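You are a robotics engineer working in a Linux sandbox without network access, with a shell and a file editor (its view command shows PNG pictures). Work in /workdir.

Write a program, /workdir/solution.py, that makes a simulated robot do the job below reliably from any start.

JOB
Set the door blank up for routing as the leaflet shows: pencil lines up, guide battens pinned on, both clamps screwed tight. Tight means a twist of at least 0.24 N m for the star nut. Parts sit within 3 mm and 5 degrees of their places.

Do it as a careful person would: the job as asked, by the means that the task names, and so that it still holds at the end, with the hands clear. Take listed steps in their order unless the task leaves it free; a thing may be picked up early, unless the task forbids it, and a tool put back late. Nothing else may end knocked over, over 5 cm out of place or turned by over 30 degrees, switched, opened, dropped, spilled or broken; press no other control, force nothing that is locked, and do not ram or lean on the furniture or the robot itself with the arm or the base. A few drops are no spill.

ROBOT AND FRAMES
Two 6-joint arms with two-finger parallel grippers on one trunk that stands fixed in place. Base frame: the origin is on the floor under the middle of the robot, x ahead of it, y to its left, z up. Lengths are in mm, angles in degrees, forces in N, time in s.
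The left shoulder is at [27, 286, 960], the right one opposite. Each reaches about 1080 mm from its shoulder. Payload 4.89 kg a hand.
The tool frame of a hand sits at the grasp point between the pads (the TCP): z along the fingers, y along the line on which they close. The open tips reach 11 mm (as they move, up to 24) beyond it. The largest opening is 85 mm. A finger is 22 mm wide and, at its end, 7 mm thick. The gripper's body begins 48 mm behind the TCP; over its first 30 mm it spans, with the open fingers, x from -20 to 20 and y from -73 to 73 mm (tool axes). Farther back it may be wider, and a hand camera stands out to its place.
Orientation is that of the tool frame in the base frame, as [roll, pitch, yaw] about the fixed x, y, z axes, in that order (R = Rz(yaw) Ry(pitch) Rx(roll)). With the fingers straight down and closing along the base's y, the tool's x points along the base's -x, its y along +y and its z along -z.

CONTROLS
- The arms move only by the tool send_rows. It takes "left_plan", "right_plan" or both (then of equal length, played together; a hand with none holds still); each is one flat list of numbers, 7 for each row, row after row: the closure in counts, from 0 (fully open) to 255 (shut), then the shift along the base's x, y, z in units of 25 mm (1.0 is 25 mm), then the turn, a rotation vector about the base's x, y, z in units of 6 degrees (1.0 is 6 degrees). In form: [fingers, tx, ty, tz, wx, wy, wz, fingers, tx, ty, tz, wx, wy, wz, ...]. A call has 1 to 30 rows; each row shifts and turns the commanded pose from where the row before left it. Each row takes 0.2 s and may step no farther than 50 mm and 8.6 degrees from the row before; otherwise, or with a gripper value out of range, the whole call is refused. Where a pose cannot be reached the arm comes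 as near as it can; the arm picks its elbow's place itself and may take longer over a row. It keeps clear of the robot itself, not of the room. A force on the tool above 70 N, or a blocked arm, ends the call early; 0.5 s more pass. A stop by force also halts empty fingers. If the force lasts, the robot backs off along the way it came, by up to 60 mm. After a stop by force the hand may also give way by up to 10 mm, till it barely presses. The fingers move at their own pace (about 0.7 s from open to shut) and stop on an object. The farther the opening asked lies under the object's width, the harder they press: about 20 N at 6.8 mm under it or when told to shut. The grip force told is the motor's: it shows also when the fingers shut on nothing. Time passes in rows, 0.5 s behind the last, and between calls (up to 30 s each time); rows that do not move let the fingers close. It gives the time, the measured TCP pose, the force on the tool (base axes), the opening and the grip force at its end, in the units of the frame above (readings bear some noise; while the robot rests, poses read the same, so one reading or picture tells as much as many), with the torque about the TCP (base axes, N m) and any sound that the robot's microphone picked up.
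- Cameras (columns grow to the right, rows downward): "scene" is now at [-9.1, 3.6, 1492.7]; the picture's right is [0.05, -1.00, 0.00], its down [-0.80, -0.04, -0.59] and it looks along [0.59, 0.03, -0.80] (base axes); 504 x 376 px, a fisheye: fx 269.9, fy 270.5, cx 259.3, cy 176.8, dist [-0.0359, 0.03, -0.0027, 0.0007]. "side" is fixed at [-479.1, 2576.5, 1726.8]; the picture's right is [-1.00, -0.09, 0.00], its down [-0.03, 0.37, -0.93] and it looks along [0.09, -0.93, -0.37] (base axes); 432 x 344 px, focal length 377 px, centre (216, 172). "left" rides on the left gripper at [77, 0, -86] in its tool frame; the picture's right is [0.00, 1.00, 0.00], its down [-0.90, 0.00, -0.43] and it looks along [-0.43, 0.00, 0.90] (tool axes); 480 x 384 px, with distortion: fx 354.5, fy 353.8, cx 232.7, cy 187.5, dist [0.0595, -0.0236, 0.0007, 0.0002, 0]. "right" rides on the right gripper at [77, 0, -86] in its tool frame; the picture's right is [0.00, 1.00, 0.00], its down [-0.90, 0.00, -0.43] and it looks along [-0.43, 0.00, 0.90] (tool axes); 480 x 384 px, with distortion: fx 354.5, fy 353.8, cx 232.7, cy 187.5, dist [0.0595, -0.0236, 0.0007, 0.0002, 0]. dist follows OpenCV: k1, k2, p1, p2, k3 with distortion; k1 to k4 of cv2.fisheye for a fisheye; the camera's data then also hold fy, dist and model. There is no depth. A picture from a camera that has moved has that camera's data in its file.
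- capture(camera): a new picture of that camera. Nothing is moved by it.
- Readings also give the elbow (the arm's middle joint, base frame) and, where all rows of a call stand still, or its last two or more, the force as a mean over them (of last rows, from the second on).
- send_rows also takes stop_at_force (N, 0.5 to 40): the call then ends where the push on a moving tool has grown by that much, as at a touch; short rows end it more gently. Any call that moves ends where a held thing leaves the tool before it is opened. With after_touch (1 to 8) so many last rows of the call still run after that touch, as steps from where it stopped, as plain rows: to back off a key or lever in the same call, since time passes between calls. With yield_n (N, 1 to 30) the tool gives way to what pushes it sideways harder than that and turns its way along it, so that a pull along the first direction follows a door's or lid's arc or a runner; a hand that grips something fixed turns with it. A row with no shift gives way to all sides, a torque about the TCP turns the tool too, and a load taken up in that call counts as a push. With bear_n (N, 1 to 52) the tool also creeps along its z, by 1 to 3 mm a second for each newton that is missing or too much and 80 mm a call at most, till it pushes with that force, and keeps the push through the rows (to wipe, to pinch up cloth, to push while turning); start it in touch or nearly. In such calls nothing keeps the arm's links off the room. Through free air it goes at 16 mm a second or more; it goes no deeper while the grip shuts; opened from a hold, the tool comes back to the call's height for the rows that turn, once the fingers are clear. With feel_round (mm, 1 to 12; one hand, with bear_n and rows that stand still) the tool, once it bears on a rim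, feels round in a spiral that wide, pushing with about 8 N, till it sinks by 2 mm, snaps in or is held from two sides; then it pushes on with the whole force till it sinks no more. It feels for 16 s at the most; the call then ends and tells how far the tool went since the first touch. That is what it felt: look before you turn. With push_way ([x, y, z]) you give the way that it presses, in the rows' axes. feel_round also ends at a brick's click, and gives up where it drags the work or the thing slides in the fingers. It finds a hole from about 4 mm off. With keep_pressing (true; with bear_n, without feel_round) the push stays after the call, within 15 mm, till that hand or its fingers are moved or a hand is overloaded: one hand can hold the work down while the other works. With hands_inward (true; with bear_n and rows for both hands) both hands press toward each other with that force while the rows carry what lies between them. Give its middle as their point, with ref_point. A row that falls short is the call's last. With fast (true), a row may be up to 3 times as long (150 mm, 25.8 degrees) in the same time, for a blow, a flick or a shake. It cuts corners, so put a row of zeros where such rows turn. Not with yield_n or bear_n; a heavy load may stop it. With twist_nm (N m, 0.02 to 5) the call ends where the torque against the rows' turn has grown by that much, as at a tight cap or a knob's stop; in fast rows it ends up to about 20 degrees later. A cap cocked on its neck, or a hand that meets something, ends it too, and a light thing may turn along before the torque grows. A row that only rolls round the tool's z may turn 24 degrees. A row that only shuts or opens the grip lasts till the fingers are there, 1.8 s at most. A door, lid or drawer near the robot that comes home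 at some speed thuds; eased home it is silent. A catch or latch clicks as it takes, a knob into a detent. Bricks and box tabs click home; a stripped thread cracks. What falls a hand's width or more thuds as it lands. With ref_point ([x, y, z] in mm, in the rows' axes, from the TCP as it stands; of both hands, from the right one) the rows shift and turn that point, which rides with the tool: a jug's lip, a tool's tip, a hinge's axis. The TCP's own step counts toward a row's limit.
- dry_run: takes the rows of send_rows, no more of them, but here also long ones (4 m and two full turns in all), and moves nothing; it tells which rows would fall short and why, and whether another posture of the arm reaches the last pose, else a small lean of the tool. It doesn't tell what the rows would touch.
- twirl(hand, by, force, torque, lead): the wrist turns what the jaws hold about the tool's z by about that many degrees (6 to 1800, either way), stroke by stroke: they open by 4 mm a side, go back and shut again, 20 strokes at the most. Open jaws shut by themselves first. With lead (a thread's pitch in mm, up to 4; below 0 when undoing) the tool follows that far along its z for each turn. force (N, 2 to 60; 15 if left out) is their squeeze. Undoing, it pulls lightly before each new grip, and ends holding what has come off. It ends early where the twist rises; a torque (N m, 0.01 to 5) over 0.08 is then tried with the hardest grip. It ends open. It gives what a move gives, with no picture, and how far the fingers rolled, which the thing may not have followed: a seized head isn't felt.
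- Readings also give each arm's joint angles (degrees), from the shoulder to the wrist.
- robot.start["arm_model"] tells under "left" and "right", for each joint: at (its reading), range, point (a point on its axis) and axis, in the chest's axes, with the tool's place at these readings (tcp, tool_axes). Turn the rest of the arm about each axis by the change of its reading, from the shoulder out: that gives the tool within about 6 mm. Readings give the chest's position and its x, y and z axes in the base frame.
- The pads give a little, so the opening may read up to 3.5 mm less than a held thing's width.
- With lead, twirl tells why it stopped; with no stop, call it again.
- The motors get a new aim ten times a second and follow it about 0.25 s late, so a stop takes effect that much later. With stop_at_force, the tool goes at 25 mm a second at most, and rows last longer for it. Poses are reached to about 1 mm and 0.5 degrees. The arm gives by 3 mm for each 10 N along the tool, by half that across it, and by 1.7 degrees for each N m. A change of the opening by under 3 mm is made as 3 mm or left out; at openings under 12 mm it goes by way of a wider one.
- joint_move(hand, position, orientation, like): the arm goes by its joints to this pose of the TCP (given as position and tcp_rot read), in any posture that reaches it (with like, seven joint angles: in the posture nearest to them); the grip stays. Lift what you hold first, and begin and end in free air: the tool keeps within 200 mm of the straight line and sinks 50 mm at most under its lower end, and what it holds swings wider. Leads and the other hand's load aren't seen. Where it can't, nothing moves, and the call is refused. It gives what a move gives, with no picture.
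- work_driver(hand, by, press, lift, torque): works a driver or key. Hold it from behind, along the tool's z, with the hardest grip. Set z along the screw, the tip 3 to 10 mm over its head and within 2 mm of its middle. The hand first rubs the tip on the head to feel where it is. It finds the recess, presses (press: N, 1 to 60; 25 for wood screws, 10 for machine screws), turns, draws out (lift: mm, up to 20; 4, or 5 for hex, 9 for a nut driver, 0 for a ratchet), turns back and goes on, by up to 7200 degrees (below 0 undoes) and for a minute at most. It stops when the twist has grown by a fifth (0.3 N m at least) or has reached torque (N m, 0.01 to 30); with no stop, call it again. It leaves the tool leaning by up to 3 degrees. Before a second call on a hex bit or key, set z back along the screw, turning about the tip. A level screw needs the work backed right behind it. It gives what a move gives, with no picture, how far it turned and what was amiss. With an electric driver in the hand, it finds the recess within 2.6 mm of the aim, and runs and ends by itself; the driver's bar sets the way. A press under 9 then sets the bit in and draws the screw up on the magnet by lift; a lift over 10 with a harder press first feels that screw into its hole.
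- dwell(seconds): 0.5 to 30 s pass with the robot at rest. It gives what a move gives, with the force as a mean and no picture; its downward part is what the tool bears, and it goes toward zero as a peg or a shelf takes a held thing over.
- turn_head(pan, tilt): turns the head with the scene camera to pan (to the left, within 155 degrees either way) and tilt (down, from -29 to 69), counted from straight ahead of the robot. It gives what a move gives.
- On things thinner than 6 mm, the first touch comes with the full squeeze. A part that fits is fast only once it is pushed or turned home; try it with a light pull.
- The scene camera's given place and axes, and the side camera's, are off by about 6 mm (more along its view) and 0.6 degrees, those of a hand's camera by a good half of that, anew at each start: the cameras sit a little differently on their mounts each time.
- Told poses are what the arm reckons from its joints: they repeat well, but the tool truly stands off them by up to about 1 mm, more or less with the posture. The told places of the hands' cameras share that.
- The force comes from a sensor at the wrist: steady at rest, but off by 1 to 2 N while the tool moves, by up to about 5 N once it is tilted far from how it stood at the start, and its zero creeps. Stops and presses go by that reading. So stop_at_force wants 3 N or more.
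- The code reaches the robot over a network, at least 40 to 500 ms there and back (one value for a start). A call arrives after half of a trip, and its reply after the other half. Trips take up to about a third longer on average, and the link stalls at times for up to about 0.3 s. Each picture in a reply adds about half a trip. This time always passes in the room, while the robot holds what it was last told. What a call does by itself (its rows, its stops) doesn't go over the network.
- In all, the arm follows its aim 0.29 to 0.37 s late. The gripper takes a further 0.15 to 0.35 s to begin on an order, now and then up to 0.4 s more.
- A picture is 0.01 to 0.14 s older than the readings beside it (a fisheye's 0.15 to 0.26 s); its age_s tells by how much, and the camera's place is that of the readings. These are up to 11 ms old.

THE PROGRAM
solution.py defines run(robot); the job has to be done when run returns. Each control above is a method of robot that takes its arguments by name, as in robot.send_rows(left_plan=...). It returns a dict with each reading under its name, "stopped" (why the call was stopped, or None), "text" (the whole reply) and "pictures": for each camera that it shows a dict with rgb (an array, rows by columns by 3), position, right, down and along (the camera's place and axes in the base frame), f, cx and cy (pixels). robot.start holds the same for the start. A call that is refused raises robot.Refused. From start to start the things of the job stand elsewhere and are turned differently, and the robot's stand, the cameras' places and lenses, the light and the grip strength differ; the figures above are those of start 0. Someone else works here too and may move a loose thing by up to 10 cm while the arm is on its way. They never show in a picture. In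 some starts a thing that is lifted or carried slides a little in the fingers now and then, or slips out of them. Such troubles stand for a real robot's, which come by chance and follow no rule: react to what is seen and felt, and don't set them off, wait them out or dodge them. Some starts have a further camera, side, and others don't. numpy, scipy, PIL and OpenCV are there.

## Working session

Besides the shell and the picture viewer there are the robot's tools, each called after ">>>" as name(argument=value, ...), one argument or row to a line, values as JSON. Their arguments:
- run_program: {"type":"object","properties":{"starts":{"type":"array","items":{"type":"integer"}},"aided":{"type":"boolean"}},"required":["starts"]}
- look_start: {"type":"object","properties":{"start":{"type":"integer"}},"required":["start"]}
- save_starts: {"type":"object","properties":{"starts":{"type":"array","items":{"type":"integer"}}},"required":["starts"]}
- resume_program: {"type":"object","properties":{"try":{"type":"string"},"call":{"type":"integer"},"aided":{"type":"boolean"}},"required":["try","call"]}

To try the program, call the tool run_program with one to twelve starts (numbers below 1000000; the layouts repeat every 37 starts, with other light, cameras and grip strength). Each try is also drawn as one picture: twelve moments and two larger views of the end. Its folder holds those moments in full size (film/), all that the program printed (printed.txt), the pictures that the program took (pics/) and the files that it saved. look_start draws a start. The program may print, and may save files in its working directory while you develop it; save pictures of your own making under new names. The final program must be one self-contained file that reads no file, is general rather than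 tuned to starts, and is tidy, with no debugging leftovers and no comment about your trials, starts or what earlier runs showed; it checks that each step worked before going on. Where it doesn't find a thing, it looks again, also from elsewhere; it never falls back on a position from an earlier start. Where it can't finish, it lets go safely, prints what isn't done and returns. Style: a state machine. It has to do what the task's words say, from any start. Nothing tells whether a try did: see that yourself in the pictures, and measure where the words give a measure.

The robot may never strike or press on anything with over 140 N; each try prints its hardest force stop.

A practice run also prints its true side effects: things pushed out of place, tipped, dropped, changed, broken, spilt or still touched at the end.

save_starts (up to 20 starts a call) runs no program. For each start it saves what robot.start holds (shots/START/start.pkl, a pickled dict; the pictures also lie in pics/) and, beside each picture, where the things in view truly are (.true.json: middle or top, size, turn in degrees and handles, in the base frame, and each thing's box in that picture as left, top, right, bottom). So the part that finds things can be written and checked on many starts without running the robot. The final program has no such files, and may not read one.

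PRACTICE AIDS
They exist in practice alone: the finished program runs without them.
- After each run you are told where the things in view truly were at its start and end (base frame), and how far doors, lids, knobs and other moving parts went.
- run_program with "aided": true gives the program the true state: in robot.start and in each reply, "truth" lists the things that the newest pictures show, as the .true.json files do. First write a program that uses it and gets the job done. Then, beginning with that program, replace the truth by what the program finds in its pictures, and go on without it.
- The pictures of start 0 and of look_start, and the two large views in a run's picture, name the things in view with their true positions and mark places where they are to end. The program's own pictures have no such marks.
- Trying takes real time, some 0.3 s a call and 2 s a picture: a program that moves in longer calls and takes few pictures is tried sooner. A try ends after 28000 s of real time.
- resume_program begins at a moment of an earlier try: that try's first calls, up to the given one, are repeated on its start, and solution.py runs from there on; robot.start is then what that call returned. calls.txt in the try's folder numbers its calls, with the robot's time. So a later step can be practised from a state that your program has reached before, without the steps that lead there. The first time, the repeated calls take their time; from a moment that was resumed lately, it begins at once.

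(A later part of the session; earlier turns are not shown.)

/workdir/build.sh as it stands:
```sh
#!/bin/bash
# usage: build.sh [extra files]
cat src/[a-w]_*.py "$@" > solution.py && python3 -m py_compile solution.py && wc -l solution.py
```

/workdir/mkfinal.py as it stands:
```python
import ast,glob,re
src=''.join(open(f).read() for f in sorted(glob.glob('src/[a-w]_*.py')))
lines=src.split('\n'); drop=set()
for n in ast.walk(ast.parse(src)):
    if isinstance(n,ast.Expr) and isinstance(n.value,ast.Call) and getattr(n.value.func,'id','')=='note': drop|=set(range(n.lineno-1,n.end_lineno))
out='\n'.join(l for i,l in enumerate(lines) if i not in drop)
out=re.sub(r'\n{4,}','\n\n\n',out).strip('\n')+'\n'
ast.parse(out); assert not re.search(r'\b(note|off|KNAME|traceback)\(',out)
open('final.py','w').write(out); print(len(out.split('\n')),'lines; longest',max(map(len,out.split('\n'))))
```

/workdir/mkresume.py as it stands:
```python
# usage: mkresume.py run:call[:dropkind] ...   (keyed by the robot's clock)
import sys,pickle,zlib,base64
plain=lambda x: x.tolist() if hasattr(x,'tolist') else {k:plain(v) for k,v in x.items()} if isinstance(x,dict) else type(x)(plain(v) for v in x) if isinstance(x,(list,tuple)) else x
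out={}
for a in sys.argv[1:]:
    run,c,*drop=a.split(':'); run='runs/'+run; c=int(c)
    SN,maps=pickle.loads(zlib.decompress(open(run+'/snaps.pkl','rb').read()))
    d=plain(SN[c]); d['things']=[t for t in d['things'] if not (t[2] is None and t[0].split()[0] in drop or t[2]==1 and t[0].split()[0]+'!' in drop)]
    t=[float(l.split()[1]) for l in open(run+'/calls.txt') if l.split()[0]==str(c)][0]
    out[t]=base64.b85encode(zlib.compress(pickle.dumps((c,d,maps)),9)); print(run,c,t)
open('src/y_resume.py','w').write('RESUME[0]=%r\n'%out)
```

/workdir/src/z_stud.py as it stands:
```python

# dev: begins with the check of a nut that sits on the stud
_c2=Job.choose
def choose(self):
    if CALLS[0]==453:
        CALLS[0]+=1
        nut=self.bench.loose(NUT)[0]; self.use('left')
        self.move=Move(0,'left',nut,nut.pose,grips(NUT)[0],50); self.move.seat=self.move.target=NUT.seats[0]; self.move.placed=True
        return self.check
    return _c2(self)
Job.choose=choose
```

```bash
cd /workdir && cat runs/039_start225/log.txt | cut -c1-1500; python3 - <<'E'
import pickle,zlib
SN,_=pickle.loads(zlib.decompress(open('runs/039_start225/snaps.pkl','rb').read())); print(list(SN))
E
tail -12 runs/039_start225/calls.txt; head -3 runs/039_start225/calls.txt
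```

```text
[choose@413] right star nut at (657.4, -373.2, 740.5; yaw 15.21, lean 0.00) 0 [15.21 -0. 0. ] cost 2.2 None; [approach] #0; [check] #1; #2; SIGHT star nut 0 (647.8, -303.8, 740.1; yaw 141.14, lean 2.54) [0.81]; 
[choose@420] right star nut at (647.8, -303.8, 740.1; yaw 141.14, lean 2.54) 0 [21.09 -0.88 -2.39] cost 2.2 None; [approach] #3; #4; star nut at (647.4, -303.8, 740.1; yaw 139.96, lean 2.54) [-0.34 -0.1 0.05] [19.92 -0.88 -2.39] 52.80; [grasp] at [0.1 -0.1 -0.2][0.23 -0.1 -0.02]; width 35.20 [-0.1 -0.2 0.9]; [lay_down] 
[choose@433] left star nut at (666.2, -229.5, 740.6; yaw 0.00, lean 0.00) 0 [-60. -0. 0.] cost 0.0 (0.0, 146.0, 58.0; yaw 0.00, lean 0.00); [approach] #5; #6; star nut at (666.5, -229.7, 740.6; yaw 0.97, lean 0.00) [-0.27 0.09 -0.03] [-59.03 -0. 0. ] 52.80; [grasp] at [0.4 -0.7 -0. ][-0.09 -0.05 -0.07]; width 34.80 [-0.5 0.4 1.3]; [carry] #7; in hand [-0.1 0.2 0.1][0.03 0.16 0.05] 0.93; [seat] #8; in hand [0.1 0. -0.1][0.21 0.18 0.33] 0.86; jig [-0.4 0.9 0.2][0. 0. 0.05] 0.83; 10 True [-0.3 0.4 -0.1][0.18 -0.01 0.16] [-0.8 -0.5 0.4]; #9; in hand [0.2 0.1 -0.2][0.08 -0.52 -0.12] 0.88; miss [-0.22 0.53 -0.63] [0.01 0.69 -0.12]; [release] [screw] None [-0.18 -0.24 5.22]; None [0.32 -0.14 1.92]; the twist at the wrist rose to the torque asked for [-0.68 -0.44 2.32]; [check] #10; #11; SIGHT star nut 0 [0.3 -0. -0.2][0.33 -1.37 17.09] [0.66 0.75 0.8 0.29 0.58 0.83 0.64 0.25 0.5 0.6 0.48 0.23]; 
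[choose@465] [park] [report]
[413, 420, 433, 465]
455 1012.9 s twirl
456 1018.4 s send_rows
457 1086.2 s twirl
458 1091.7 s send_rows
459 1119.1 s twirl
460 1120.2 s send_rows
461 1121.8 s send_rows
462 1124.4 s send_rows
463 1124.4 s capture
464 1127.4 s send_rows
465 1127.5 s capture
466 1132.1 s send_rows
1 2.4 s send_rows
2 5.6 s send_rows
3 5.6 s capture
```

```bash
cd /workdir && python3 mkresume.py 039_start225:465 038_start225:452 && ./build.sh src/x_exp.py src/y_resume.py src/z_stud.py
```

```text
runs/039_start225 465 1127.5
runs/038_start225 452 1341.5
2295 solution.py
```

>>> resume_program(
  try="039_start225",
  call=465,
)

```text
start 225: the program ran to its end; ended at 1496 s after 111 calls; force stops 0; side effects: none; picture: runs/040_start225/film.png
truly, at the start (base frame, mm): door blank middle [933.0, 348.0, 768.0], turned 7.0 degrees; guide pin middle [730.0, 362.0, 747.0], turned 38.0 degrees; guide pin middle [710.0, 511.0, 747.0], turned 58.0 degrees; guide pin middle [795.0, 214.0, 747.0], turned -99.0 degrees; backing strip middle [664.0, 134.0, 749.0], turned -93.0 degrees; long guide batten middle [862.0, -228.0, 748.0], turned -7.0 degrees; short guide batten middle [887.0, -384.0, 748.0], turned 92.0 degrees; clamp bar middle [771.0, -522.0, 746.0], turned -65.0 degrees; backing strip middle [667.0, -128.0, 749.0], turned -83.0 degrees; long guide batten middle [855.0, -284.0, 748.0], turned 0.0 degrees; short guide batten middle [912.0, -498.0, 748.0], turned 104.0 degrees; clamp bar middle [887.0, -337.0, 746.0], turned -171.0 degrees; star nut middle [657.0, -375.0, 750.0], turned -44.0 degrees; star nut middle [648.0, -303.0, 750.0], turned 21.0 degrees; guide pin block middle [670.0, 365.0, 751.0], turned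 -90.0 degrees
truly, at the end (base frame, mm): door blank middle [840.0, 9.0, 779.0], turned 90.0 degrees; guide pin middle [767.0, -99.0, 795.0], turned 84.0 degrees; backing strip middle [897.0, 10.0, 764.0], turned -90.0 degrees; long guide batten middle [767.0, 10.0, 793.0], turned -90.0 degrees; short guide batten middle [840.0, 118.0, 793.0], turned 90.0 degrees; clamp bar middle [840.0, -137.0, 807.0], turned 90.0 degrees; backing strip middle [783.0, 10.0, 764.0], turned -90.0 degrees; long guide batten middle [914.0, 10.0, 793.0], turned 90.0 degrees; short guide batten middle [840.0, -98.0, 793.0], turned -90.0 degrees; clamp bar middle [840.0, 156.0, 807.0], turned -90.0 degrees; star nut middle [840.0, -136.0, 823.0], turned 25.0 degrees; star nut middle [840.0, 156.0, 823.0], turned 18.0 degrees
Not done: the pencil lines were not seen on the door's upper face
seated 15 calls 576 real 596 ['the star nut has moved ;', 'the star nut has moved ;'] caught 0
```

```bash
cd /workdir && cat runs/040_start225/log.txt | cut -c1-1500
```

```text
[choose@466] NO GRIP; [search] #0; #1; #2; #3; #4; #5; #6; #7; 740.58 -609.00 596.00 17; 
[choose@484] right star nut at (719.8, -178.1, 740.7; yaw 92.12, lean 0.00) 0 [32.12 -0. 0. ] cost 0.0 (0.0, -146.0, 58.0; yaw 0.00, lean 0.00); [approach] #8; #9; SETBACK the star nut has moved ; [recover] 
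[choose@491] right star nut at (720.0, -179.6, 740.7; yaw 94.01, lean 0.00) 0 [34.01 -0. 0. ] cost 1.5 (0.0, -146.0, 58.0; yaw 0.00, lean 0.00); [approach] #10; #11; SETBACK the star nut has moved ; [recover] 
[choose@497] right star nut at (720.0, -179.4, 740.7; yaw 96.18, lean 0.00) 0 [36.18 -0. 0. ] cost 3.0 (0.0, -146.0, 58.0; yaw 0.00, lean 0.00); [approach] #12; [check] #13; #14; SIGHT star nut 1 (721.8, -179.4, 747.6; yaw -28.28, lean 28.66) [0.76]; #15; #16; SIGHT star nut 1 (722.0, -179.9, 747.5; yaw 93.94, lean 28.02) [0.82]; SIGHT clamp bar 0 [0.6 -0.4 -0.1][0.17 -0.59 -0.15] [0.89]; 
[choose@507] left star nut at (722.0, -179.9, 747.5; yaw 93.94, lean 28.02) 1 [-25.71 18.44 9.41] cost 4.9 None; [approach] #17; #18; star nut at (722.7, -180.6, 747.8; yaw 94.03, lean 28.02) [0.09 -0.05 0.13] [-25.62 18.44 9.41] 52.80; [grasp] at [0.3 -0.2 0.2][-0.08 0.08 -0.21]; width 34.80 [-0.3 -0.7 0.4]; [lay_down] 
[choose@521] right star nut at (666.5, -191.2, 740.6; yaw -60.00, lean 0.00) 1 [-60. -62. -0.] cost 2.4 None; [approach] #19; #20; star nut at (666.8, -192.1, 741.0; yaw -60.43, lean 0.00) [-0.04 -0.8 0.29] [-60.43 -62. -0. ] 52.80; [grasp] at [0.6 -0.1 0.2][0.01 -0.21 -0.22]; width 34.80 [-0.8 1.6 1. ]; [turn_over] turned True [0.2 0.1 0.1][0.21 0.1 -0.09] [0.7 2.2 1.4] 34.80; [check] #21; #22; SIGHT star nut 0 (649.9, -187.1, 740.8; yaw 117.11, lean 6.34) [0.74]; #23; #24; SIGHT star nut 0 (648.0, -186.7, 740.4; yaw 57.66, lean 0.00) [0.87]; SIGHT clamp bar 0 [0.4 -0.5 0.7][-0.57 -0.65 -0.25] [0.99]; 
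[choose@544] right star nut at (648.0, -186.7, 740.4; yaw 57.66, lean 0.00) 0 [-2.34 -0. 0. ] cost 3.0 (0.0, -146.0, 58.0; yaw 0.00, lean 0.00); [approach] #25; #26; star nut at (647.2, -187.3, 740.5; yaw 57.55, lean 0.00) [-0.71 -0.15 -0.04] [-2.45 -0. 0. ] 52.80; [grasp] at [0.3 -0.9 0.3][0.19 -0.21 -0.45]; width 34.80 [0.2 0. 0.7]; [carry] #27; in hand [0.2 -0.1 -0.7][-0.81 -0.23 0.65] 0.86; [seat] #28; in hand [0.2 0. -0.2][-0.17 -0.12 -0.12] 0.81; jig [-0.4 -0.6 -0.4][0. 0. 0.01] 0.75; 10 True [0.3 -0.2 -0. ][0.04 0.11 0.11] [-0.9 -0.3 0.6]; #29; in hand [0.3 -0.1 -0.4][-0.27 -0.15 -0.01] 0.80; miss [0.47 -0.29 -0.47] [0.54 -0.17 -0.36]; [release] [screw] None [-0.58 -0.18 4.15]; None [-0.48 -0.28 1.15]; the twist at the wrist rose to the torque asked for [-0.38 0.22 0.55]; [check] #30; #31; SIGHT star nut 0 [-0.2 -0.4 -0.7][-1.96 1.23 25.19] [0.23 0.83 0.8 0.6 0.22 0.78 0.79 0.4 0.25 0.57 0.56 0.37]; 
[choose@575] [park] [report]
```

```bash
cd /workdir && cat >> src/z_stud.py <<'E'
MORE[0]=2
E
python3 - <<'E'
import pickle,zlib,numpy as np
f='/workdir/runs/038_start225/snaps.pkl'
SN,m=pickle.loads(zlib.decompress(open(f,'rb').read()))
th=SN[452]['things']; i=[k for k,t in enumerate(th) if t[0]=='star nut'][1]
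th[i]=('star nut',(np.array([648.2,-302.3,740.4]),th[i][1][1]),None)
open(f,'wb').write(zlib.compress(pickle.dumps((SN,m))))
E
python3 mkresume.py 038_start225:452 && ./build.sh src/x_exp.py src/y_resume.py src/z_stud.py
```

```text
runs/038_start225 452 1341.5
2296 solution.py
```

>>> resume_program(
  try="038_start225",
  call=452,
)

```text
start 225: the program ran to its end; ended at 1829 s after 88 calls; force stops 0; side effects: none; picture: runs/041_start225/film.png
truly, at the start (base frame, mm): door blank middle [933.0, 348.0, 768.0], turned 7.0 degrees; guide pin middle [730.0, 362.0, 747.0], turned 38.0 degrees; guide pin middle [710.0, 511.0, 747.0], turned 58.0 degrees; guide pin middle [795.0, 214.0, 747.0], turned -99.0 degrees; backing strip middle [664.0, 134.0, 749.0], turned -93.0 degrees; long guide batten middle [862.0, -228.0, 748.0], turned -7.0 degrees; short guide batten middle [887.0, -384.0, 748.0], turned 92.0 degrees; clamp bar middle [771.0, -522.0, 746.0], turned -65.0 degrees; backing strip middle [667.0, -128.0, 749.0], turned -83.0 degrees; long guide batten middle [855.0, -284.0, 748.0], turned 0.0 degrees; short guide batten middle [912.0, -498.0, 748.0], turned 104.0 degrees; clamp bar middle [887.0, -337.0, 746.0], turned -171.0 degrees; star nut middle [657.0, -375.0, 750.0], turned -44.0 degrees; star nut middle [648.0, -303.0, 750.0], turned 21.0 degrees; guide pin block middle [670.0, 365.0, 751.0], turned -90.0 degrees
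truly, at the end (base frame, mm): door blank middle [840.0, 9.0, 779.0], turned 90.0 degrees; guide pin middle [913.0, 118.0, 795.0], turned 79.0 degrees; guide pin middle [913.0, -98.0, 795.0], turned 79.0 degrees; guide pin middle [767.0, 118.0, 795.0], turned 85.0 degrees; backing strip middle [897.0, 10.0, 764.0], turned -90.0 degrees; long guide batten middle [767.0, 10.0, 793.0], turned -90.0 degrees; short guide batten middle [840.0, 118.0, 793.0], turned 90.0 degrees; clamp bar middle [840.0, -137.0, 807.0], turned 90.0 degrees; backing strip middle [783.0, 10.0, 764.0], turned -90.0 degrees; long guide batten middle [914.0, 10.0, 793.0], turned 90.0 degrees; short guide batten middle [840.0, -98.0, 793.0], turned -90.0 degrees; clamp bar middle [841.0, 156.0, 807.0], turned -92.0 degrees; star nut middle [840.0, 156.0, 823.0], turned 14.0 degrees; star nut middle [840.0, -136.0, 823.0], turned -33.0 degrees
Not done: the pencil lines were not seen on the door's upper face
seated 15 calls 541 real 803 [] caught 0
```

```bash
cd /workdir && cat runs/041_start225/log.txt | cut -c1-1100; python3 mkfinal.py && cp final.py solution.py && md5sum solution.py && diff runs/038_start224/solution.py solution.py
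```

```text
[choose@453] [check] #0; #1; SIGHT star nut 1 [0.4 0. 0.7][-0.4 -0.13 47.03] [0.72 0.3 0.55 0.8 0.55 0.22 0.4 0.62 0.26 0.27 0.36 0.47 0.69]; SIGHT clamp bar 0 [1. 0.3 -0.6][0.53 -0.22 -1.81] [0.88]; 
[choose@458] left star nut at (840.9, 156.0, 814.5; yaw 47.05, lean 0.41) 1 [106.72 -62.37 -0.37] cost 2.8 None; [approach] #2; #3; star nut at (840.7, 156.0, 814.8; yaw 47.09, lean 0.41) [0. 0.26 0.25] [106.76 -62.37 -0.37] 52.80; [grasp] at [0.1 0.6 0.4][-0.03 -0.36 -0.31]; width 34.80 [-2.7 -2.1 -2.8]; [turn_over] turned True [0.1 0.2 0.3][-0. -0.1 0. ] [-1.7 -2.2 -0.3] 34.80; [check] #4; #5; SIGHT star nut 0 (647.5, 169.7, 739.8; yaw 178.46, lean 2.91) [0.85]; 
[choose@477] left star nut at (647.5, 169.7, 739.8; yaw 178.46, lean 2.91) 0 [-1.54 2.89 0.29] cost 0.0 (0.0, 146.0, 58.0; yaw 0.00, lean 0.00); [approach] #6; #7; star nut at (647.5, 169.6, 739.8; yaw 178.01, lean 2.91) [0.39 -0.4 0.14] [-1.99 2.89 0.29] 52.80; [grasp] at [0.5 0. -0.1][0.31 -0.02 0.3 ]; width 34.80 [-0.6 -0.1 0.6]; [carry] #8; in hand [-0.8 0.1 0.5][0.14 1.93 0.07] 0.91; [seat] #9; in hand [-0.1 0. -0. ][0.05 0.24 0.08] 0.85; jig [-0.4 0.9 0.1][0. 0. 0.06] 0.79; 10 True [-0.4 -0.1 -0. ][-0.06 -0.02 -0.11] [-0.4 0.3 0.1]; #10; in hand [0.1 0.1 -0.1][0.06 0.06 -0.02] 0.85; miss [-0.36 -0.02 -0.15] [-0.26 0.1 -0.09]; [release] [screw] None [-0.15 0.07 5.28]; None [-0.35 -0.73 1.48]; the twist at the wrist rose to the torque asked for [-0.75 -0.43 1.98]; [check] #11; #12; SIGHT star nut 0 [-0.2 0.1 0.1][1.09 -0.1 13.69] [0.68 0.8 0.63 0.27 0.59 0.79 0.42 0.27 0.46 0.52 0.42 0.23]; 
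[choose@508] right star nut at (648.2, -302.3, 740.4; yaw 15.21, lean 0.00) 0 [15.21 -0. 0. ] cost 0.0 (0.0, -146.0, 58.0; yaw 0.00, lean 0.00); [approach] #13; #14; star nut at (647.1, -303.4, 740.4; yaw 21.25, lean 0.00) [-0.45 -0.15 -0.12] [21.25 -0. 0. ] 52.80; [grasp] at [-0.2 -1. 0.1][0.41 0.05 -0.25]; width 34.80 [-0.3 0.6 0.6]; [carry] #15; in hand [-0.7 -0.4 -0.5][-0.49 0.37 0.24] 0.73; [seat] #16; in hand [0.2 0. -0.2][-0.2 -0.62 0.04] 0.80; jig [-0.4 -0.6 -0.4][0. 0. 0.02] 0.78; 10 True [0.2 0.6 0. ][-0.13 -0.09 -0.26] [0. 0. 0.3]; #17; in hand [0.3 -0.1 -0.3][-0.28 -0.33 -0.16] 0.77; miss [0.22 0.32 -0.48] [0.57 0.67 -0.02]; [release] [screw] None [-0.01 -0.26 4.9 ]; None [-0.61 -0.26 3.1 ]; the twist at the wrist rose to the torque asked for [0.39 -0.16 2.8 ]; [check] #18; #19; SIGHT star nut 0 [-0.2 -0.1 -0.3][-0.11 0.75 27.57] [0.19 0.7 0.73 0.69 0.22 0.69 0.71 0.48 0.2 0.51 0.57 0.35]; 
[choose@540] [park] [report]
2180 lines; longest 128
a1b1951e79e4b3561107d3e66e19b23a  solution.py
493c493
< BOARD = 15.0
---
> BOARD, HUB = 15.0, 9.0
1163a1164,1181
> def told_by_hole(thing, views):
>     """A nut's star looks alike from both sides; the height at which its dark hole shows tells which way up it is."""
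>     if thing.kind.proper is not NUT:
>         return thing
>     rise = HUB if thing.kind is NUT else -HUB
>     rings = thing.pose(np.array([[[(r * np.cos(a), r * np.sin(a), z) for a in np.arange(16) * np.pi / 8]
>                                   for r in (1.2, 2.8, 6.0, 7.5)] for z in (20, 20 + rise)]))
>     views = [v for v in views if v.shows(v.project(rings)).all() and unit(thing.pose.local(v.camera.p))[2] > 0.6]
>     tones = [sample(view.tone, view.project(rings)).mean(3) for view in views]
>     darkness = [np.median(tone[:, 2:] - tone[:, :2], (1, 2)) for tone in tones]
>     if sum(other - abs(own) for own, other in darkness) < 0.2:
>         return thing
>     pose = thing.pose * Pose((0, 0, rise))
>     if pose.lean < 8:
>         pose = Pose(np.mean([view.on_level(view.project(pose.p), thing.pose.p[2])[0] for view in views], 0), pose.R)
>     return Thing(NUT.postures[thing.kind is NUT], pose, thing.support)
> 
> 
1183c1201,1202
<         thing.kind, thing.pose = fits[0].kind, fits[0].pose
---
>         best = told_by_hole(fits[0], views)
>         thing.kind, thing.pose = best.kind, best.pose
1304c1323
<     return ranked(found)
---
>     return ranked(told_by_hole(thing, views) for thing in found)
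1642a1662,1667
> def hangs_upside_down(nut, place):
>     """Whether a nut on its stud has its star lower than its hub would let it."""
>     aside, over = misfit(NUT, nut, place)
>     return aside < ASIDE[NUT] and over < -HUB / 2
> 
> 
2060a2086,2087
>         if seat and seen.kind is NUT and not self.tight and hangs_upside_down(seen.pose, jig * seat):
>             seen = Thing(NUT.postures[1], seen.pose * Pose((0, 0, HUB)), seen.support)
2102c2129
<             self.tries += 5
---
>             self.tries, self.trouble = self.tries + 5, "a %s would not go home" % kind.name
```

>>> run_program(
  starts=[236,237,238,239,240,241,242,243,244,245,246,247],
  aided=false,
)

```text
start 236: the program ran to its end; ended at 1181 s after 460 calls; force stops 0; side effects: none; picture: runs/042_start236/film.png
truly, at the start (base frame, mm): door blank middle [856.0, 262.0, 768.0], turned 3.0 degrees; guide pin middle [728.0, 480.0, 747.0], turned 174.0 degrees; guide pin middle [770.0, 419.0, 747.0], turned -160.0 degrees; guide pin middle [680.0, 418.0, 747.0], turned 115.0 degrees; guide pin middle [620.0, 248.0, 747.0], turned 51.0 degrees; backing strip middle [674.0, 88.0, 749.0], turned -89.0 degrees; long guide batten middle [858.0, -268.0, 748.0], turned 10.0 degrees; short guide batten middle [610.0, -369.0, 748.0], turned 1.0 degrees; clamp bar middle [708.0, -441.0, 746.0], turned 11.0 degrees; backing strip middle [668.0, -201.0, 749.0], turned -91.0 degrees; long guide batten middle [838.0, -337.0, 748.0], turned -2.0 degrees; short guide batten middle [967.0, -515.0, 748.0], turned 29.0 degrees; clamp bar middle [726.0, -540.0, 746.0], turned -38.0 degrees; star nut middle [665.0, -381.0, 750.0], turned 10.0 degrees; star nut middle [863.0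, -432.0, 750.0], turned 53.0 degrees; guide pin block middle [670.0, 315.0, 751.0], turned -90.0 degrees
truly, at the end (base frame, mm): door blank middle [840.0, -39.0, 779.0], turned 90.0 degrees; guide pin middle [914.0, 69.0, 795.0], turned 71.0 degrees; guide pin middle [913.0, -148.0, 795.0], turned 67.0 degrees; guide pin middle [767.0, 68.0, 795.0], turned -11.0 degrees; backing strip middle [897.0, -40.0, 764.0], turned 90.0 degrees; long guide batten middle [767.0, -40.0, 793.0], turned 90.0 degrees; short guide batten middle [841.0, 68.0, 793.0], turned 90.0 degrees; clamp bar middle [840.0, -185.0, 807.0], turned 90.0 degrees; backing strip middle [784.0, -40.0, 764.0], turned -90.0 degrees; long guide batten middle [913.0, -40.0, 793.0], turned 90.0 degrees; short guide batten middle [840.0, -148.0, 793.0], turned 90.0 degrees; clamp bar middle [840.0, 106.0, 807.0], turned 90.0 degrees; star nut middle [840.0, -186.0, 823.0], turned -39.0 degrees; star nut middle [840.0, 106.0, 823.0], turned 65.0 degrees
truly, parts that move: green box right inner wall turns from 90 (shut) to 0 (open) degrees: 0 at the start, 0 to 0 on the way, 0 at the end

start 237: the program ran to its end; ended at 1314 s after 497 calls; force stops 0; side effects: none; picture: runs/042_start237/film.png
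truly, at the start (base frame, mm): door blank middle [865.0, 266.0, 768.0], turned -9.0 degrees; guide pin middle [727.0, 57.0, 747.0], turned -173.0 degrees; guide pin middle [701.0, 237.0, 747.0], turned 26.0 degrees; guide pin middle [772.0, 439.0, 747.0], turned 109.0 degrees; backing strip middle [670.0, 95.0, 749.0], turned -90.0 degrees; long guide batten middle [935.0, -265.0, 748.0], turned 1.0 degrees; short guide batten middle [908.0, -395.0, 748.0], turned -82.0 degrees; clamp bar middle [659.0, -414.0, 746.0], turned 40.0 degrees; backing strip middle [663.0, -210.0, 749.0], turned -83.0 degrees; long guide batten middle [913.0, -325.0, 748.0], turned 6.0 degrees; short guide batten middle [1018.0, -470.0, 748.0], turned -93.0 degrees; clamp bar middle [701.0, -518.0, 746.0], turned -130.0 degrees; star nut middle [737.0, -417.0, 750.0], turned -151.0 degrees; guide pin block middle [670.0, 315.0, 751.0], turned -90.0 degrees; blank rest middle [865.0, 266.0, 751.0], turned -9.0 degrees
truly, at the end (base frame, mm): door blank middle [840.0, -40.0, 779.0], turned -90.0 degrees; guide pin middle [767.0, 67.0, 795.0], turned 127.0 degrees; guide pin middle [913.0, -148.0, 795.0], turned 60.0 degrees; guide pin middle [913.0, 68.0, 795.0], turned 69.0 degrees; backing strip middle [783.0, -41.0, 764.0], turned -90.0 degrees; long guide batten middle [767.0, -41.0, 793.0], turned 90.0 degrees; short guide batten middle [840.0, 67.0, 793.0], turned -90.0 degrees; clamp bar middle [840.0, 105.0, 807.0], turned 90.0 degrees; backing strip middle [897.0, -40.0, 764.0], turned -90.0 degrees; long guide batten middle [914.0, -41.0, 793.0], turned 90.0 degrees; short guide batten middle [840.0, -148.0, 793.0], turned -90.0 degrees; clamp bar middle [840.0, -187.0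, 807.0], turned -90.0 degrees; star nut middle [840.0, 106.0, 823.0], turned -107.0 degrees; star nut middle [840.0, -186.0, 823.0], turned -164.0 degrees
truly, parts that move: green box right inner wall turns from 90 (shut) to 0 (open) degrees: 0 at the start, 0 to 0 on the way, 0 at the end

start 238: the program ran to its end; ended at 1174 s after 506 calls; force stops 0; side effects: none; picture: runs/042_start238/film.png
truly, at the start (base frame, mm): door blank middle [851.0, 249.0, 768.0], turned 2.0 degrees; guide pin middle [617.0, 171.0, 747.0], turned 105.0 degrees; guide pin middle [704.0, 465.0, 747.0], turned 54.0 degrees; guide pin middle [805.0, 430.0, 747.0], turned -6.0 degrees; guide pin middle [610.0, 120.0, 747.0], turned -168.0 degrees; backing strip middle [681.0, 107.0, 749.0], turned -88.0 degrees; long guide batten middle [896.0, -266.0, 748.0], turned -2.0 degrees; short guide batten middle [978.0, -93.0, 748.0], turned -171.0 degrees; clamp bar middle [673.0, -528.0, 746.0], turned 168.0 degrees; backing strip middle [682.0, -170.0, 749.0], turned -87.0 degrees; long guide batten middle [929.0, -323.0, 748.0], turned -2.0 degrees; short guide batten middle [1012.0, -413.0, 748.0], turned 110.0 degrees; clamp bar middle [961.0, -519.0, 746.0], turned 12.0 degrees; star nut middle [729.0, -348.0, 750.0], turned 11.0 degrees; star nut middle [753.0, -525.0, 750.0], turned -172.0 degrees; guide pin block middle [670.0, 315.0, 751.0], turned -90.0 degrees
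truly, at the end (base frame, mm): door blank middle [840.0, -40.0, 779.0], turned 90.0 degrees; guide pin middle [617.0, 171.0, 747.0], turned 105.0 degrees; guide pin middle [704.0, 465.0, 747.0], turned 54.0 degrees; guide pin middle [805.0, 430.0, 747.0], turned -6.0 degrees; guide pin middle [610.0, 120.0, 747.0], turned -168.0 degrees; backing strip middle [897.0, -41.0, 764.0], turned 90.0 degrees; long guide batten middle [766.0, -41.0, 793.0], turned 90.0 degrees; short guide batten middle [992.0, 63.0, 748.0], turned 154.0 degrees; clamp bar middle [673.0, -528.0, 746.0], turned 168.0 degrees; backing strip middle [784.0, -41.0, 764.0], turned -90.0 degrees; long guide batten middle [914.0, -41.0, 793.0], turned -90.0 degrees; short guide batten middle [840.0, 67.0, 793.0], turned -90.0 degrees; clamp bar middle [961.0, -519.0, 746.0], turned 12.0 degrees; star nut middle [729.0, -348.0, 750.0], turned 11.0 degrees; star nut middle [753.0, -525.0, 750.0], turned -172.0 degrees
truly, parts that move: green box right inner wall turns from 90 (shut) to 0 (open) degrees: 0 at the start, 0 to 0 on the way, 0 at the end
Gave up: no grip was found for a short batten
Not done: 1 x short batten
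Not done: 4 x guide pin
Not done: 2 x clamp bar
Not done: 2 x star nut

start 239: the program ran to its end; ended at 833 s after 297 calls; force stops 0; side effects: none; picture: runs/042_start239/film.png
truly, at the start (base frame, mm): door blank middle [895.0, 303.0, 768.0], turned 18.0 degrees; guide pin middle [706.0, 324.0, 747.0], turned 23.0 degrees; guide pin middle [718.0, 503.0, 747.0], turned -28.0 degrees; guide pin middle [693.0, 420.0, 747.0], turned -123.0 degrees; guide pin middle [859.0, 193.0, 747.0], turned -102.0 degrees; backing strip middle [677.0, 107.0, 749.0], turned -90.0 degrees; long guide batten middle [881.0, -254.0, 748.0], turned 3.0 degrees; short guide batten middle [697.0, -562.0, 748.0], turned 78.0 degrees; clamp bar middle [719.0, -410.0, 746.0], turned -98.0 degrees; backing strip middle [683.0, -207.0, 749.0], turned -94.0 degrees; long guide batten middle [906.0, -331.0, 748.0], turned 12.0 degrees; short guide batten middle [891.0, -543.0, 748.0], turned 121.0 degrees; clamp bar middle [992.0, -402.0, 746.0], turned 4.0 degrees; star nut middle [785.0, -427.0, 750.0], turned -4.0 degrees; star nut middle [633.0, -490.0, 750.0], turned 142.0 degrees; guide pin block middle [670.0, 315.0, 751.0], turned -90.0 degrees
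truly, at the end (base frame, mm): door blank middle [840.0, -40.0, 779.0], turned 90.0 degrees; guide pin middle [706.0, 324.0, 747.0], turned 23.0 degrees; guide pin middle [859.0, 193.0, 747.0], turned -102.0 degrees; backing strip middle [897.0, -41.0, 764.0], turned 90.0 degrees; long guide batten middle [766.0, -41.0, 793.0], turned 90.0 degrees; short guide batten middle [697.0, -562.0, 748.0], turned 78.0 degrees; clamp bar middle [719.0, -410.0, 746.0], turned -98.0 degrees; backing strip middle [783.0, -40.0, 764.0], turned -90.0 degrees; long guide batten middle [914.0, -41.0, 793.0], turned 90.0 degrees; short guide batten middle [840.0, 67.0, 793.0], turned 90.0 degrees; clamp bar middle [992.0, -402.0, 746.0], turned 4.0 degrees; star nut middle [785.0, -427.0, 750.0], turned -4.0 degrees; star nut middle [633.0, -490.0, 750.0], turned 142.0 degrees
truly, parts that move: green box right inner wall turns from 90 (shut) to 0 (open) degrees: 0 at the start, 0 to 0 on the way, 0 at the end
Gave up: a short batten was not found
Not done: 1 x short batten
Not done: 4 x guide pin
Not done: 2 x clamp bar
Not done: 2 x star nut

start 240: the program ran to its end; ended at 1313 s after 491 calls; force stops 0; side effects: none; picture: runs/042_start240/film.png
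truly, at the start (base frame, mm): door blank middle [934.0, 291.0, 768.0], turned -8.0 degrees; guide pin middle [756.0, 235.0, 747.0], turned -151.0 degrees; guide pin middle [968.0, 137.0, 747.0], turned 7.0 degrees; guide pin middle [677.0, 441.0, 747.0], turned 112.0 degrees; backing strip middle [654.0, 100.0, 749.0], turned -88.0 degrees; long guide batten middle [904.0, -250.0, 748.0], turned 3.0 degrees; short guide batten middle [981.0, -443.0, 748.0], turned 93.0 degrees; clamp bar middle [778.0, -413.0, 746.0], turned -74.0 degrees; backing strip middle [653.0, -167.0, 749.0], turned -88.0 degrees; long guide batten middle [880.0, -335.0, 748.0], turned 3.0 degrees; short guide batten middle [887.0, -559.0, 748.0], turned 116.0 degrees; clamp bar middle [665.0, -374.0, 746.0], turned 154.0 degrees; star nut middle [700.0, -519.0, 750.0], turned -96.0 degrees; star nut middle [759.0, -538.0, 750.0], turned 36.0 degrees; guide pin block middle [670.0, 315.0, 751.0], turned -90.0 degrees
truly, at the end (base frame, mm): door blank middle [841.0, -40.0, 779.0], turned -90.0 degrees; guide pin middle [767.0, -149.0, 795.0], turned 37.0 degrees; guide pin middle [914.0, 68.0, 795.0], turned 54.0 degrees; guide pin middle [768.0, 68.0, 795.0], turned 86.0 degrees; guide pin middle [913.0, -148.0, 795.0], turned 72.0 degrees; backing strip middle [896.0, -40.0, 764.0], turned -90.0 degrees; long guide batten middle [767.0, -40.0, 793.0], turned 90.0 degrees; short guide batten middle [841.0, 68.0, 793.0], turned 90.0 degrees; clamp bar middle [840.0, -187.0, 807.0], turned 90.0 degrees; backing strip middle [784.0, -40.0, 764.0], turned -90.0 degrees; long guide batten middle [914.0, -40.0, 793.0], turned 90.0 degrees; short guide batten middle [840.0, -148.0,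 793.0], turned -90.0 degrees; clamp bar middle [840.0, 105.0, 807.0], turned -90.0 degrees; star nut middle [840.0, 106.0, 823.0], turned -48.0 degrees; star nut middle [840.0, -186.0, 823.0], turned 86.0 degrees
truly, parts that move: green box right inner wall turns from 90 (shut) to 0 (open) degrees: 0 at the start, 0 to 0 on the way, 0 at the end

start 241: the program ran to its end; ended at 1793 s after 655 calls; force stops 0; side effects: none; picture: runs/042_start241/film.png
truly, at the start (base frame, mm): door blank middle [933.0, 287.0, 768.0], turned 6.0 degrees; guide pin middle [613.0, 150.0, 747.0], turned -136.0 degrees; guide pin middle [787.0, 169.0, 747.0], turned 73.0 degrees; guide pin middle [776.0, 434.0, 747.0], turned 179.0 degrees; guide pin middle [721.0, 321.0, 747.0], turned 157.0 degrees; backing strip middle [686.0, 93.0, 749.0], turned -84.0 degrees; long guide batten middle [833.0, -258.0, 748.0], turned 3.0 degrees; short guide batten middle [909.0, -373.0, 748.0], turned -91.0 degrees; clamp bar middle [664.0, -343.0, 746.0], turned 0.0 degrees; backing strip middle [652.0, -166.0, 749.0], turned -90.0 degrees; long guide batten middle [862.0, -326.0, 748.0], turned 3.0 degrees; short guide batten middle [919.0, -435.0, 748.0], turned -77.0 degrees; clamp bar middle [706.0, -475.0, 746.0], turned -106.0 degrees; star nut middle [781.0, -412.0, 750.0], turned 58.0 degrees; star nut middle [896.0, -539.0, 750.0], turned -94.0 degrees; guide pin block middle [670.0, 315.0, 751.0], turned -90.0 degrees
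truly, at the end (base frame, mm): door blank middle [840.0, -41.0, 779.0], turned 90.0 degrees; guide pin middle [913.0, 67.0, 795.0], turned 107.0 degrees; guide pin middle [767.0, 67.0, 795.0], turned 79.0 degrees; guide pin middle [913.0, -149.0, 795.0], turned 74.0 degrees; guide pin middle [767.0, -149.0, 795.0], turned 69.0 degrees; backing strip middle [783.0, -40.0, 764.0], turned -90.0 degrees; long guide batten middle [766.0, -40.0, 793.0], turned 90.0 degrees; short guide batten middle [840.0, -148.0, 793.0], turned -90.0 degrees; clamp bar middle [839.0, 105.0, 807.0], turned 90.0 degrees; backing strip middle [897.0, -41.0, 764.0], turned -90.0 degrees; long guide batten middle [913.0, -40.0, 793.0], turned 90.0 degrees; short guide batten middle [840.0, 68.0, 793.0], turned 90.0 degrees; clamp bar middle [840.0, -186.0, 807.0], turned 90.0 degrees; star nut middle [840.0, 106.0, 823.0], turned 68.0 degrees; star nut middle [840.0, -186.0, 823.0], turned 138.0 degrees
truly, parts that move: green box right inner wall turns from 90 (shut) to 0 (open) degrees: 0 at the start, 0 to 0 on the way, 0 at the end

start 242: the program ran to its end; ended at 1224 s after 445 calls; force stops 0; side effects: none; picture: runs/042_start242/film.png
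truly, at the start (base frame, mm): door blank middle [943.0, 351.0, 768.0], turned -17.0 degrees; guide pin middle [621.0, 301.0, 747.0], turned 78.0 degrees; guide pin middle [659.0, 463.0, 747.0], turned 135.0 degrees; guide pin middle [773.0, 324.0, 747.0], turned 161.0 degrees; guide pin middle [623.0, 434.0, 747.0], turned -172.0 degrees; backing strip middle [674.0, 133.0, 749.0], turned -99.0 degrees; long guide batten middle [875.0, -211.0, 748.0], turned 6.0 degrees; short guide batten middle [948.0, -362.0, 748.0], turned -82.0 degrees; clamp bar middle [761.0, -502.0, 746.0], turned 126.0 degrees; backing strip middle [661.0, -202.0, 749.0], turned -94.0 degrees; long guide batten middle [883.0, -277.0, 748.0], turned 7.0 degrees; short guide batten middle [1019.0, -459.0, 748.0], turned 70.0 degrees; clamp bar middle [836.0, -490.0, 746.0], turned -101.0 degrees; star nut middle [646.0, -450.0, 750.0], turned 93.0 degrees; star nut middle [651.0, -367.0, 750.0], turned -37.0 degrees; guide pin block middle [688.0, 354.0, 751.0], turned -96.0 degrees
truly, at the end (base frame, mm): door blank middle [840.0, 9.0, 779.0], turned -90.0 degrees; guide pin middle [768.0, 117.0, 795.0], turned 67.0 degrees; guide pin middle [913.0, -99.0, 795.0], turned 70.0 degrees; guide pin middle [914.0, 117.0, 795.0], turned 75.0 degrees; backing strip middle [783.0, 9.0, 764.0], turned -90.0 degrees; long guide batten middle [767.0, 10.0, 793.0], turned 90.0 degrees; short guide batten middle [841.0, 118.0, 793.0], turned -90.0 degrees; clamp bar middle [841.0, 155.0, 807.0], turned -90.0 degrees; backing strip middle [896.0, 9.0, 764.0], turned -90.0 degrees; long guide batten middle [914.0, 10.0, 793.0], turned 90.0 degrees; short guide batten middle [841.0, -98.0, 793.0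], turned 90.0 degrees; clamp bar middle [840.0, -137.0, 807.0], turned -90.0 degrees; star nut middle [840.0, -136.0, 823.0], turned 76.0 degrees; star nut middle [840.0, 156.0, 823.0], turned 9.0 degrees
truly, parts that move: green box right inner wall turns from 90 (shut) to 0 (open) degrees: 0 at the start, 0 to 0 on the way, 0 at the end

start 243: the program ran to its end; ended at 1322 s after 495 calls; force stops 0; side effects: none; picture: runs/042_start243/film.png
truly, at the start (base frame, mm): door blank middle [922.0, 286.0, 768.0], turned -5.0 degrees; guide pin middle [752.0, 470.0, 747.0], turned -155.0 degrees; guide pin middle [730.0, 416.0, 747.0], turned -58.0 degrees; guide pin middle [611.0, 279.0, 747.0], turned 161.0 degrees; guide pin middle [756.0, 352.0, 747.0], turned -84.0 degrees; backing strip middle [642.0, 107.0, 749.0], turned -90.0 degrees; long guide batten middle [839.0, -261.0, 748.0], turned -4.0 degrees; short guide batten middle [899.0, -389.0, 748.0], turned -88.0 degrees; clamp bar middle [687.0, -524.0, 746.0], turned -74.0 degrees; backing strip middle [670.0, -170.0, 749.0], turned -90.0 degrees; long guide batten middle [877.0, -333.0, 748.0], turned 6.0 degrees; short guide batten middle [1085.0, -457.0, 748.0], turned -60.0 degrees; clamp bar middle [806.0, -454.0, 746.0], turned 40.0 degrees; star nut middle [640.0, -331.0, 750.0], turned -21.0 degrees; star nut middle [887.0, -569.0, 750.0], turned 62.0 degrees; guide pin block middle [670.0, 315.0, 751.0], turned -90.0 degrees
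truly, at the end (base frame, mm): door blank middle [839.0, -41.0, 779.0], turned -90.0 degrees; guide pin middle [913.0, -149.0, 795.0], turned 79.0 degrees; guide pin middle [913.0, 68.0, 795.0], turned 75.0 degrees; guide pin middle [767.0, 68.0, 795.0], turned 53.0 degrees; backing strip middle [897.0, -40.0, 764.0], turned -90.0 degrees; long guide batten middle [767.0, -40.0, 793.0], turned 90.0 degrees; short guide batten middle [840.0, 68.0, 793.0], turned -90.0 degrees; clamp bar middle [840.0, 105.0, 807.0], turned 90.0 degrees; backing strip middle [783.0, -41.0, 764.0], turned -90.0 degrees; long guide batten middle [913.0, -41.0, 793.0], turned 90.0 degrees; short guide batten middle [840.0, -149.0, 793.0], turned -90.0 degrees; clamp bar middle [840.0, -187.0, 807.0], turned 90.0 degrees; star nut middle [840.0, 106.0, 823.0], turned 6.0 degrees; star nut middle [840.0, -186.0, 823.0], turned 78.0 degrees
truly, parts that move: green box right inner wall turns from 90 (shut) to 0 (open) degrees: 0 at the start, 0 to 0 on the way, 0 at the end; green box right outer wall turns from 90 (shut) to 0 (open) degrees: -0 at the start, -0 to -0 on the way, -0 at the end

start 244: the program ran to its end; ended at 1278 s after 490 calls; force stops 0; side effects: none; picture: runs/042_start244/film.png
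truly, at the start (base frame, mm): door blank middle [921.0, 312.0, 768.0], turned -12.0 degrees; guide pin middle [853.0, 168.0, 747.0], turned 99.0 degrees; guide pin middle [617.0, 257.0, 747.0], turned 136.0 degrees; guide pin middle [916.0, 162.0, 747.0], turned -100.0 degrees; guide pin middle [677.0, 221.0, 747.0], turned -69.0 degrees; backing strip middle [679.0, 71.0, 749.0], turned -86.0 degrees; long guide batten middle [999.0, -288.0, 748.0], turned -1.0 degrees; short guide batten middle [931.0, -391.0, 748.0], turned -91.0 degrees; clamp bar middle [653.0, -414.0, 746.0], turned -86.0 degrees; backing strip middle [639.0, -211.0, 749.0], turned 93.0 degrees; long guide batten middle [833.0, -340.0, 748.0], turned 4.0 degrees; short guide batten middle [908.0, -436.0, 748.0], turned -90.0 degrees; clamp bar middle [935.0, -517.0, 746.0], turned 56.0 degrees; star nut middle [758.0, -477.0, 750.0], turned 110.0 degrees; star nut middle [758.0, -418.0, 750.0], turned -79.0 degrees; guide pin block middle [670.0, 315.0, 751.0], turned -90.0 degrees
truly, at the end (base frame, mm): door blank middle [840.0, -41.0, 779.0], turned -90.0 degrees; guide pin middle [767.0, -149.0, 795.0], turned 39.0 degrees; guide pin middle [913.0, -149.0, 795.0], turned 84.0 degrees; guide pin middle [767.0, 68.0, 795.0], turned 79.0 degrees; guide pin middle [913.0, 68.0, 795.0], turned 104.0 degrees; backing strip middle [783.0, -40.0, 764.0], turned -90.0 degrees; long guide batten middle [767.0, -40.0, 793.0], turned 90.0 degrees; short guide batten middle [840.0, -148.0, 793.0], turned -90.0 degrees; clamp bar middle [840.0, 106.0, 807.0], turned 90.0 degrees; backing strip middle [897.0, -40.0, 764.0], turned 90.0 degrees; long guide batten middle [913.0, -40.0, 793.0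], turned 90.0 degrees; short guide batten middle [841.0, 68.0, 793.0], turned -90.0 degrees; clamp bar middle [840.0, -186.0, 807.0], turned 90.0 degrees; star nut middle [840.0, -186.0, 823.0], turned 148.0 degrees; star nut middle [840.0, 106.0, 823.0], turned -110.0 degrees

start 245: the program ran to its end; ended at 1310 s after 476 calls; force stops 0; side effects: none; picture: runs/042_start245/film.png
truly, at the start (base frame, mm): door blank middle [899.0, 306.0, 768.0], turned -9.0 degrees; guide pin middle [726.0, 101.0, 747.0], turned -11.0 degrees; guide pin middle [683.0, 235.0, 747.0], turned 76.0 degrees; guide pin middle [744.0, 486.0, 747.0], turned 163.0 degrees; guide pin middle [620.0, 338.0, 747.0], turned -89.0 degrees; backing strip middle [649.0, 88.0, 749.0], turned -91.0 degrees; long guide batten middle [842.0, -259.0, 748.0], turned -5.0 degrees; clamp bar middle [703.0, -419.0, 746.0], turned 72.0 degrees; backing strip middle [653.0, -225.0, 749.0], turned -88.0 degrees; long guide batten middle [867.0, -360.0, 748.0], turned 2.0 degrees; short guide batten middle [792.0, -523.0, 748.0], turned 175.0 degrees; clamp bar middle [885.0, -574.0, 746.0], turned 148.0 degrees; star nut middle [629.0, -423.0, 750.0], turned 91.0 degrees; star nut middle [717.0, -538.0, 750.0], turned 127.0 degrees; guide pin block middle [697.0, 339.0, 751.0], turned -81.0 degrees
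truly, at the end (base frame, mm): door blank middle [841.0, -41.0, 779.0], turned -90.0 degrees; guide pin middle [767.0, 67.0, 795.0], turned 89.0 degrees; guide pin middle [913.0, 68.0, 795.0], turned -112.0 degrees; guide pin middle [913.0, -148.0, 795.0], turned 103.0 degrees; backing strip middle [897.0, -40.0, 764.0], turned -90.0 degrees; long guide batten middle [767.0, -40.0, 793.0], turned 90.0 degrees; short guide batten middle [840.0, 68.0, 793.0], turned -90.0 degrees; clamp bar middle [840.0, 105.0, 807.0], turned 90.0 degrees; backing strip middle [783.0, -40.0, 764.0], turned -90.0 degrees; long guide batten middle [913.0, -40.0, 793.0], turned 90.0 degrees; short guide batten middle [840.0, -148.0, 793.0], turned -90.0 degrees; clamp bar middle [839.0, -187.0, 807.0], turned -90.0 degrees; star nut middle [840.0, 106.0, 823.0], turned 125.0 degrees; star nut middle [840.0, -186.0, 823.0], turned 152.0 degrees
truly, parts that move: green box right inner wall turns from 90 (shut) to 0 (open) degrees: 0 at the start, 0 to 0 on the way, 0 at the end

start 246: the program ran to its end; ended at 1567 s after 632 calls; force stops 0; side effects: none; picture: runs/042_start246/film.png
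truly, at the start (base frame, mm): door blank middle [937.0, 303.0, 768.0], turned 8.0 degrees; guide pin middle [615.0, 265.0, 747.0], turned -155.0 degrees; guide pin middle [648.0, 452.0, 747.0], turned -73.0 degrees; guide pin middle [767.0, 409.0, 747.0], turned -42.0 degrees; guide pin middle [721.0, 57.0, 747.0], turned -159.0 degrees; backing strip middle [655.0, 82.0, 749.0], turned -92.0 degrees; long guide batten middle [852.0, -281.0, 748.0], turned 5.0 degrees; short guide batten middle [974.0, -385.0, 748.0], turned -86.0 degrees; clamp bar middle [692.0, -527.0, 746.0], turned -30.0 degrees; backing strip middle [685.0, -187.0, 749.0], turned -89.0 degrees; long guide batten middle [855.0, -334.0, 748.0], turned 0.0 degrees; short guide batten middle [893.0, -440.0, 748.0], turned -91.0 degrees; clamp bar middle [719.0, -414.0, 746.0], turned -97.0 degrees; star nut middle [634.0, -370.0, 750.0], turned -11.0 degrees; guide pin block middle [670.0, 315.0, 751.0], turned -90.0 degrees; label middle [883.0, 530.0, 815.0], turned -90.0 degrees
truly, at the end (base frame, mm): door blank middle [840.0, -41.0, 779.0], turned 90.0 degrees; guide pin middle [913.0, -148.0, 795.0], turned 79.0 degrees; guide pin middle [913.0, 68.0, 795.0], turned 56.0 degrees; guide pin middle [767.0, 68.0, 795.0], turned 171.0 degrees; backing strip middle [897.0, -40.0, 764.0], turned -90.0 degrees; long guide batten middle [767.0, -40.0, 793.0], turned 90.0 degrees; short guide batten middle [839.0, 68.0, 793.0], turned 90.0 degrees; clamp bar middle [841.0, 105.0, 807.0], turned 90.0 degrees; backing strip middle [783.0, -40.0, 764.0], turned -90.0 degrees; long guide batten middle [913.0, -40.0, 793.0], turned 90.0 degrees; short guide batten middle [840.0, -148.0, 793.0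], turned -90.0 degrees; clamp bar middle [841.0, -186.0, 807.0], turned 90.0 degrees; star nut middle [840.0, -186.0, 823.0], turned -167.0 degrees; star nut middle [840.0, 106.0, 823.0], turned 6.0 degrees
truly, parts that move: green box right inner wall turns from 90 (shut) to 0 (open) degrees: 0 at the start, 0 to 0 on the way, 0 at the end; green box right front ear turns from 90 (shut) to 0 (open) degrees: -0 at the start, -0 to -0 on the way, -0 at the end

start 247: the program ran to its end; ended at 1434 s after 476 calls; force stops 0; side effects: none; picture: runs/042_start247/film.png
truly, at the start (base frame, mm): door blank middle [887.0, 318.0, 768.0], turned -4.0 degrees; guide pin middle [727.0, 103.0, 747.0], turned 4.0 degrees; guide pin middle [782.0, 452.0, 747.0], turned -75.0 degrees; guide pin middle [727.0, 268.0, 747.0], turned -153.0 degrees; backing strip middle [670.0, 95.0, 749.0], turned -90.0 degrees; long guide batten middle [861.0, -278.0, 748.0], turned 2.0 degrees; short guide batten middle [927.0, -379.0, 748.0], turned -89.0 degrees; clamp bar middle [689.0, -502.0, 746.0], turned -162.0 degrees; backing strip middle [669.0, -223.0, 749.0], turned -83.0 degrees; long guide batten middle [908.0, -330.0, 748.0], turned -1.0 degrees; short guide batten middle [934.0, -502.0, 748.0], turned -50.0 degrees; clamp bar middle [769.0, -425.0, 746.0], turned -90.0 degrees; star nut middle [822.0, -441.0, 750.0], turned -50.0 degrees; star nut middle [701.0, -383.0, 750.0], turned -87.0 degrees; guide pin block middle [670.0, 315.0, 751.0], turned -90.0 degrees; blank rest middle [887.0, 318.0, 751.0], turned -4.0 degrees
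truly, at the end (base frame, mm): door blank middle [841.0, -41.0, 779.0], turned -90.0 degrees; guide pin middle [767.0, 67.0, 795.0], turned 57.0 degrees; guide pin middle [914.0, 67.0, 795.0], turned 40.0 degrees; guide pin middle [913.0, -149.0, 795.0], turned 60.0 degrees; backing strip middle [783.0, -40.0, 764.0], turned -90.0 degrees; long guide batten middle [767.0, -40.0, 793.0], turned 90.0 degrees; short guide batten middle [841.0, 68.0, 793.0], turned -90.0 degrees; clamp bar middle [840.0, 106.0, 807.0], turned 90.0 degrees; backing strip middle [897.0, -40.0, 764.0], turned 90.0 degrees; long guide batten middle [913.0, -40.0, 793.0], turned 90.0 degrees; short guide batten middle [840.0, -149.0, 793.0], turned 90.0 degrees; clamp bar middle [840.0, -186.0, 807.0], turned 90.0 degrees; star nut middle [840.0, -186.0, 823.0], turned -99.0 degrees; star nut middle [840.0, 106.0, 823.0], turned -50.0 degrees
truly, parts that move: green box right inner wall turns from 90 (shut) to 0 (open) degrees: 0 at the start, 0 to 0 on the way, 0 at the end
```

```bash
cd /workdir && cp -r src src_bak_042 && python3 - <<'E'
import cv2,numpy as np,glob,os
ims=[]
for R in ('runs/042_start238','runs/042_start239'):
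    F=sorted(glob.glob(R+'/film/*.png'))
    for f in (F[0],F[-1]):
        a=cv2.imread(f); ims.append(cv2.resize(a[130:370,160:520],None,fx=2,fy=2,interpolation=cv2.INTER_CUBIC))
    print(R,[os.path.basename(f)[:-4] for f in sorted(glob.glob(R+'/pics/*.png'),key=lambda f:int(os.path.basename(f).split('_')[0]))][:24])
cv2.imwrite('v/a.png',np.vstack([np.hstack(ims[:2]),np.hstack(ims[2:])]))
E
```

```text
runs/042_start238 ['000_scene', '000_left', '000_right', '000_side', '004_right', '006_right', '008_right', '011_right', '014_right', '018_left', '020_left', '022_left', '025_left', '028_left', '030_left', '033_left', '037_right', '040_right', '042_right', '045_right', '049_right', '055_right', '058_right', '067_right']
runs/042_start239 ['000_scene', '000_left', '000_right', '000_side', '004_right', '006_right', '009_right', '011_right', '014_right', '018_left', '020_left', '023_left', '025_left', '028_left', '030_left', '034_left', '038_right', '041_right', '043_right', '047_right', '051_right', '057_right', '060_right', '069_right']
```

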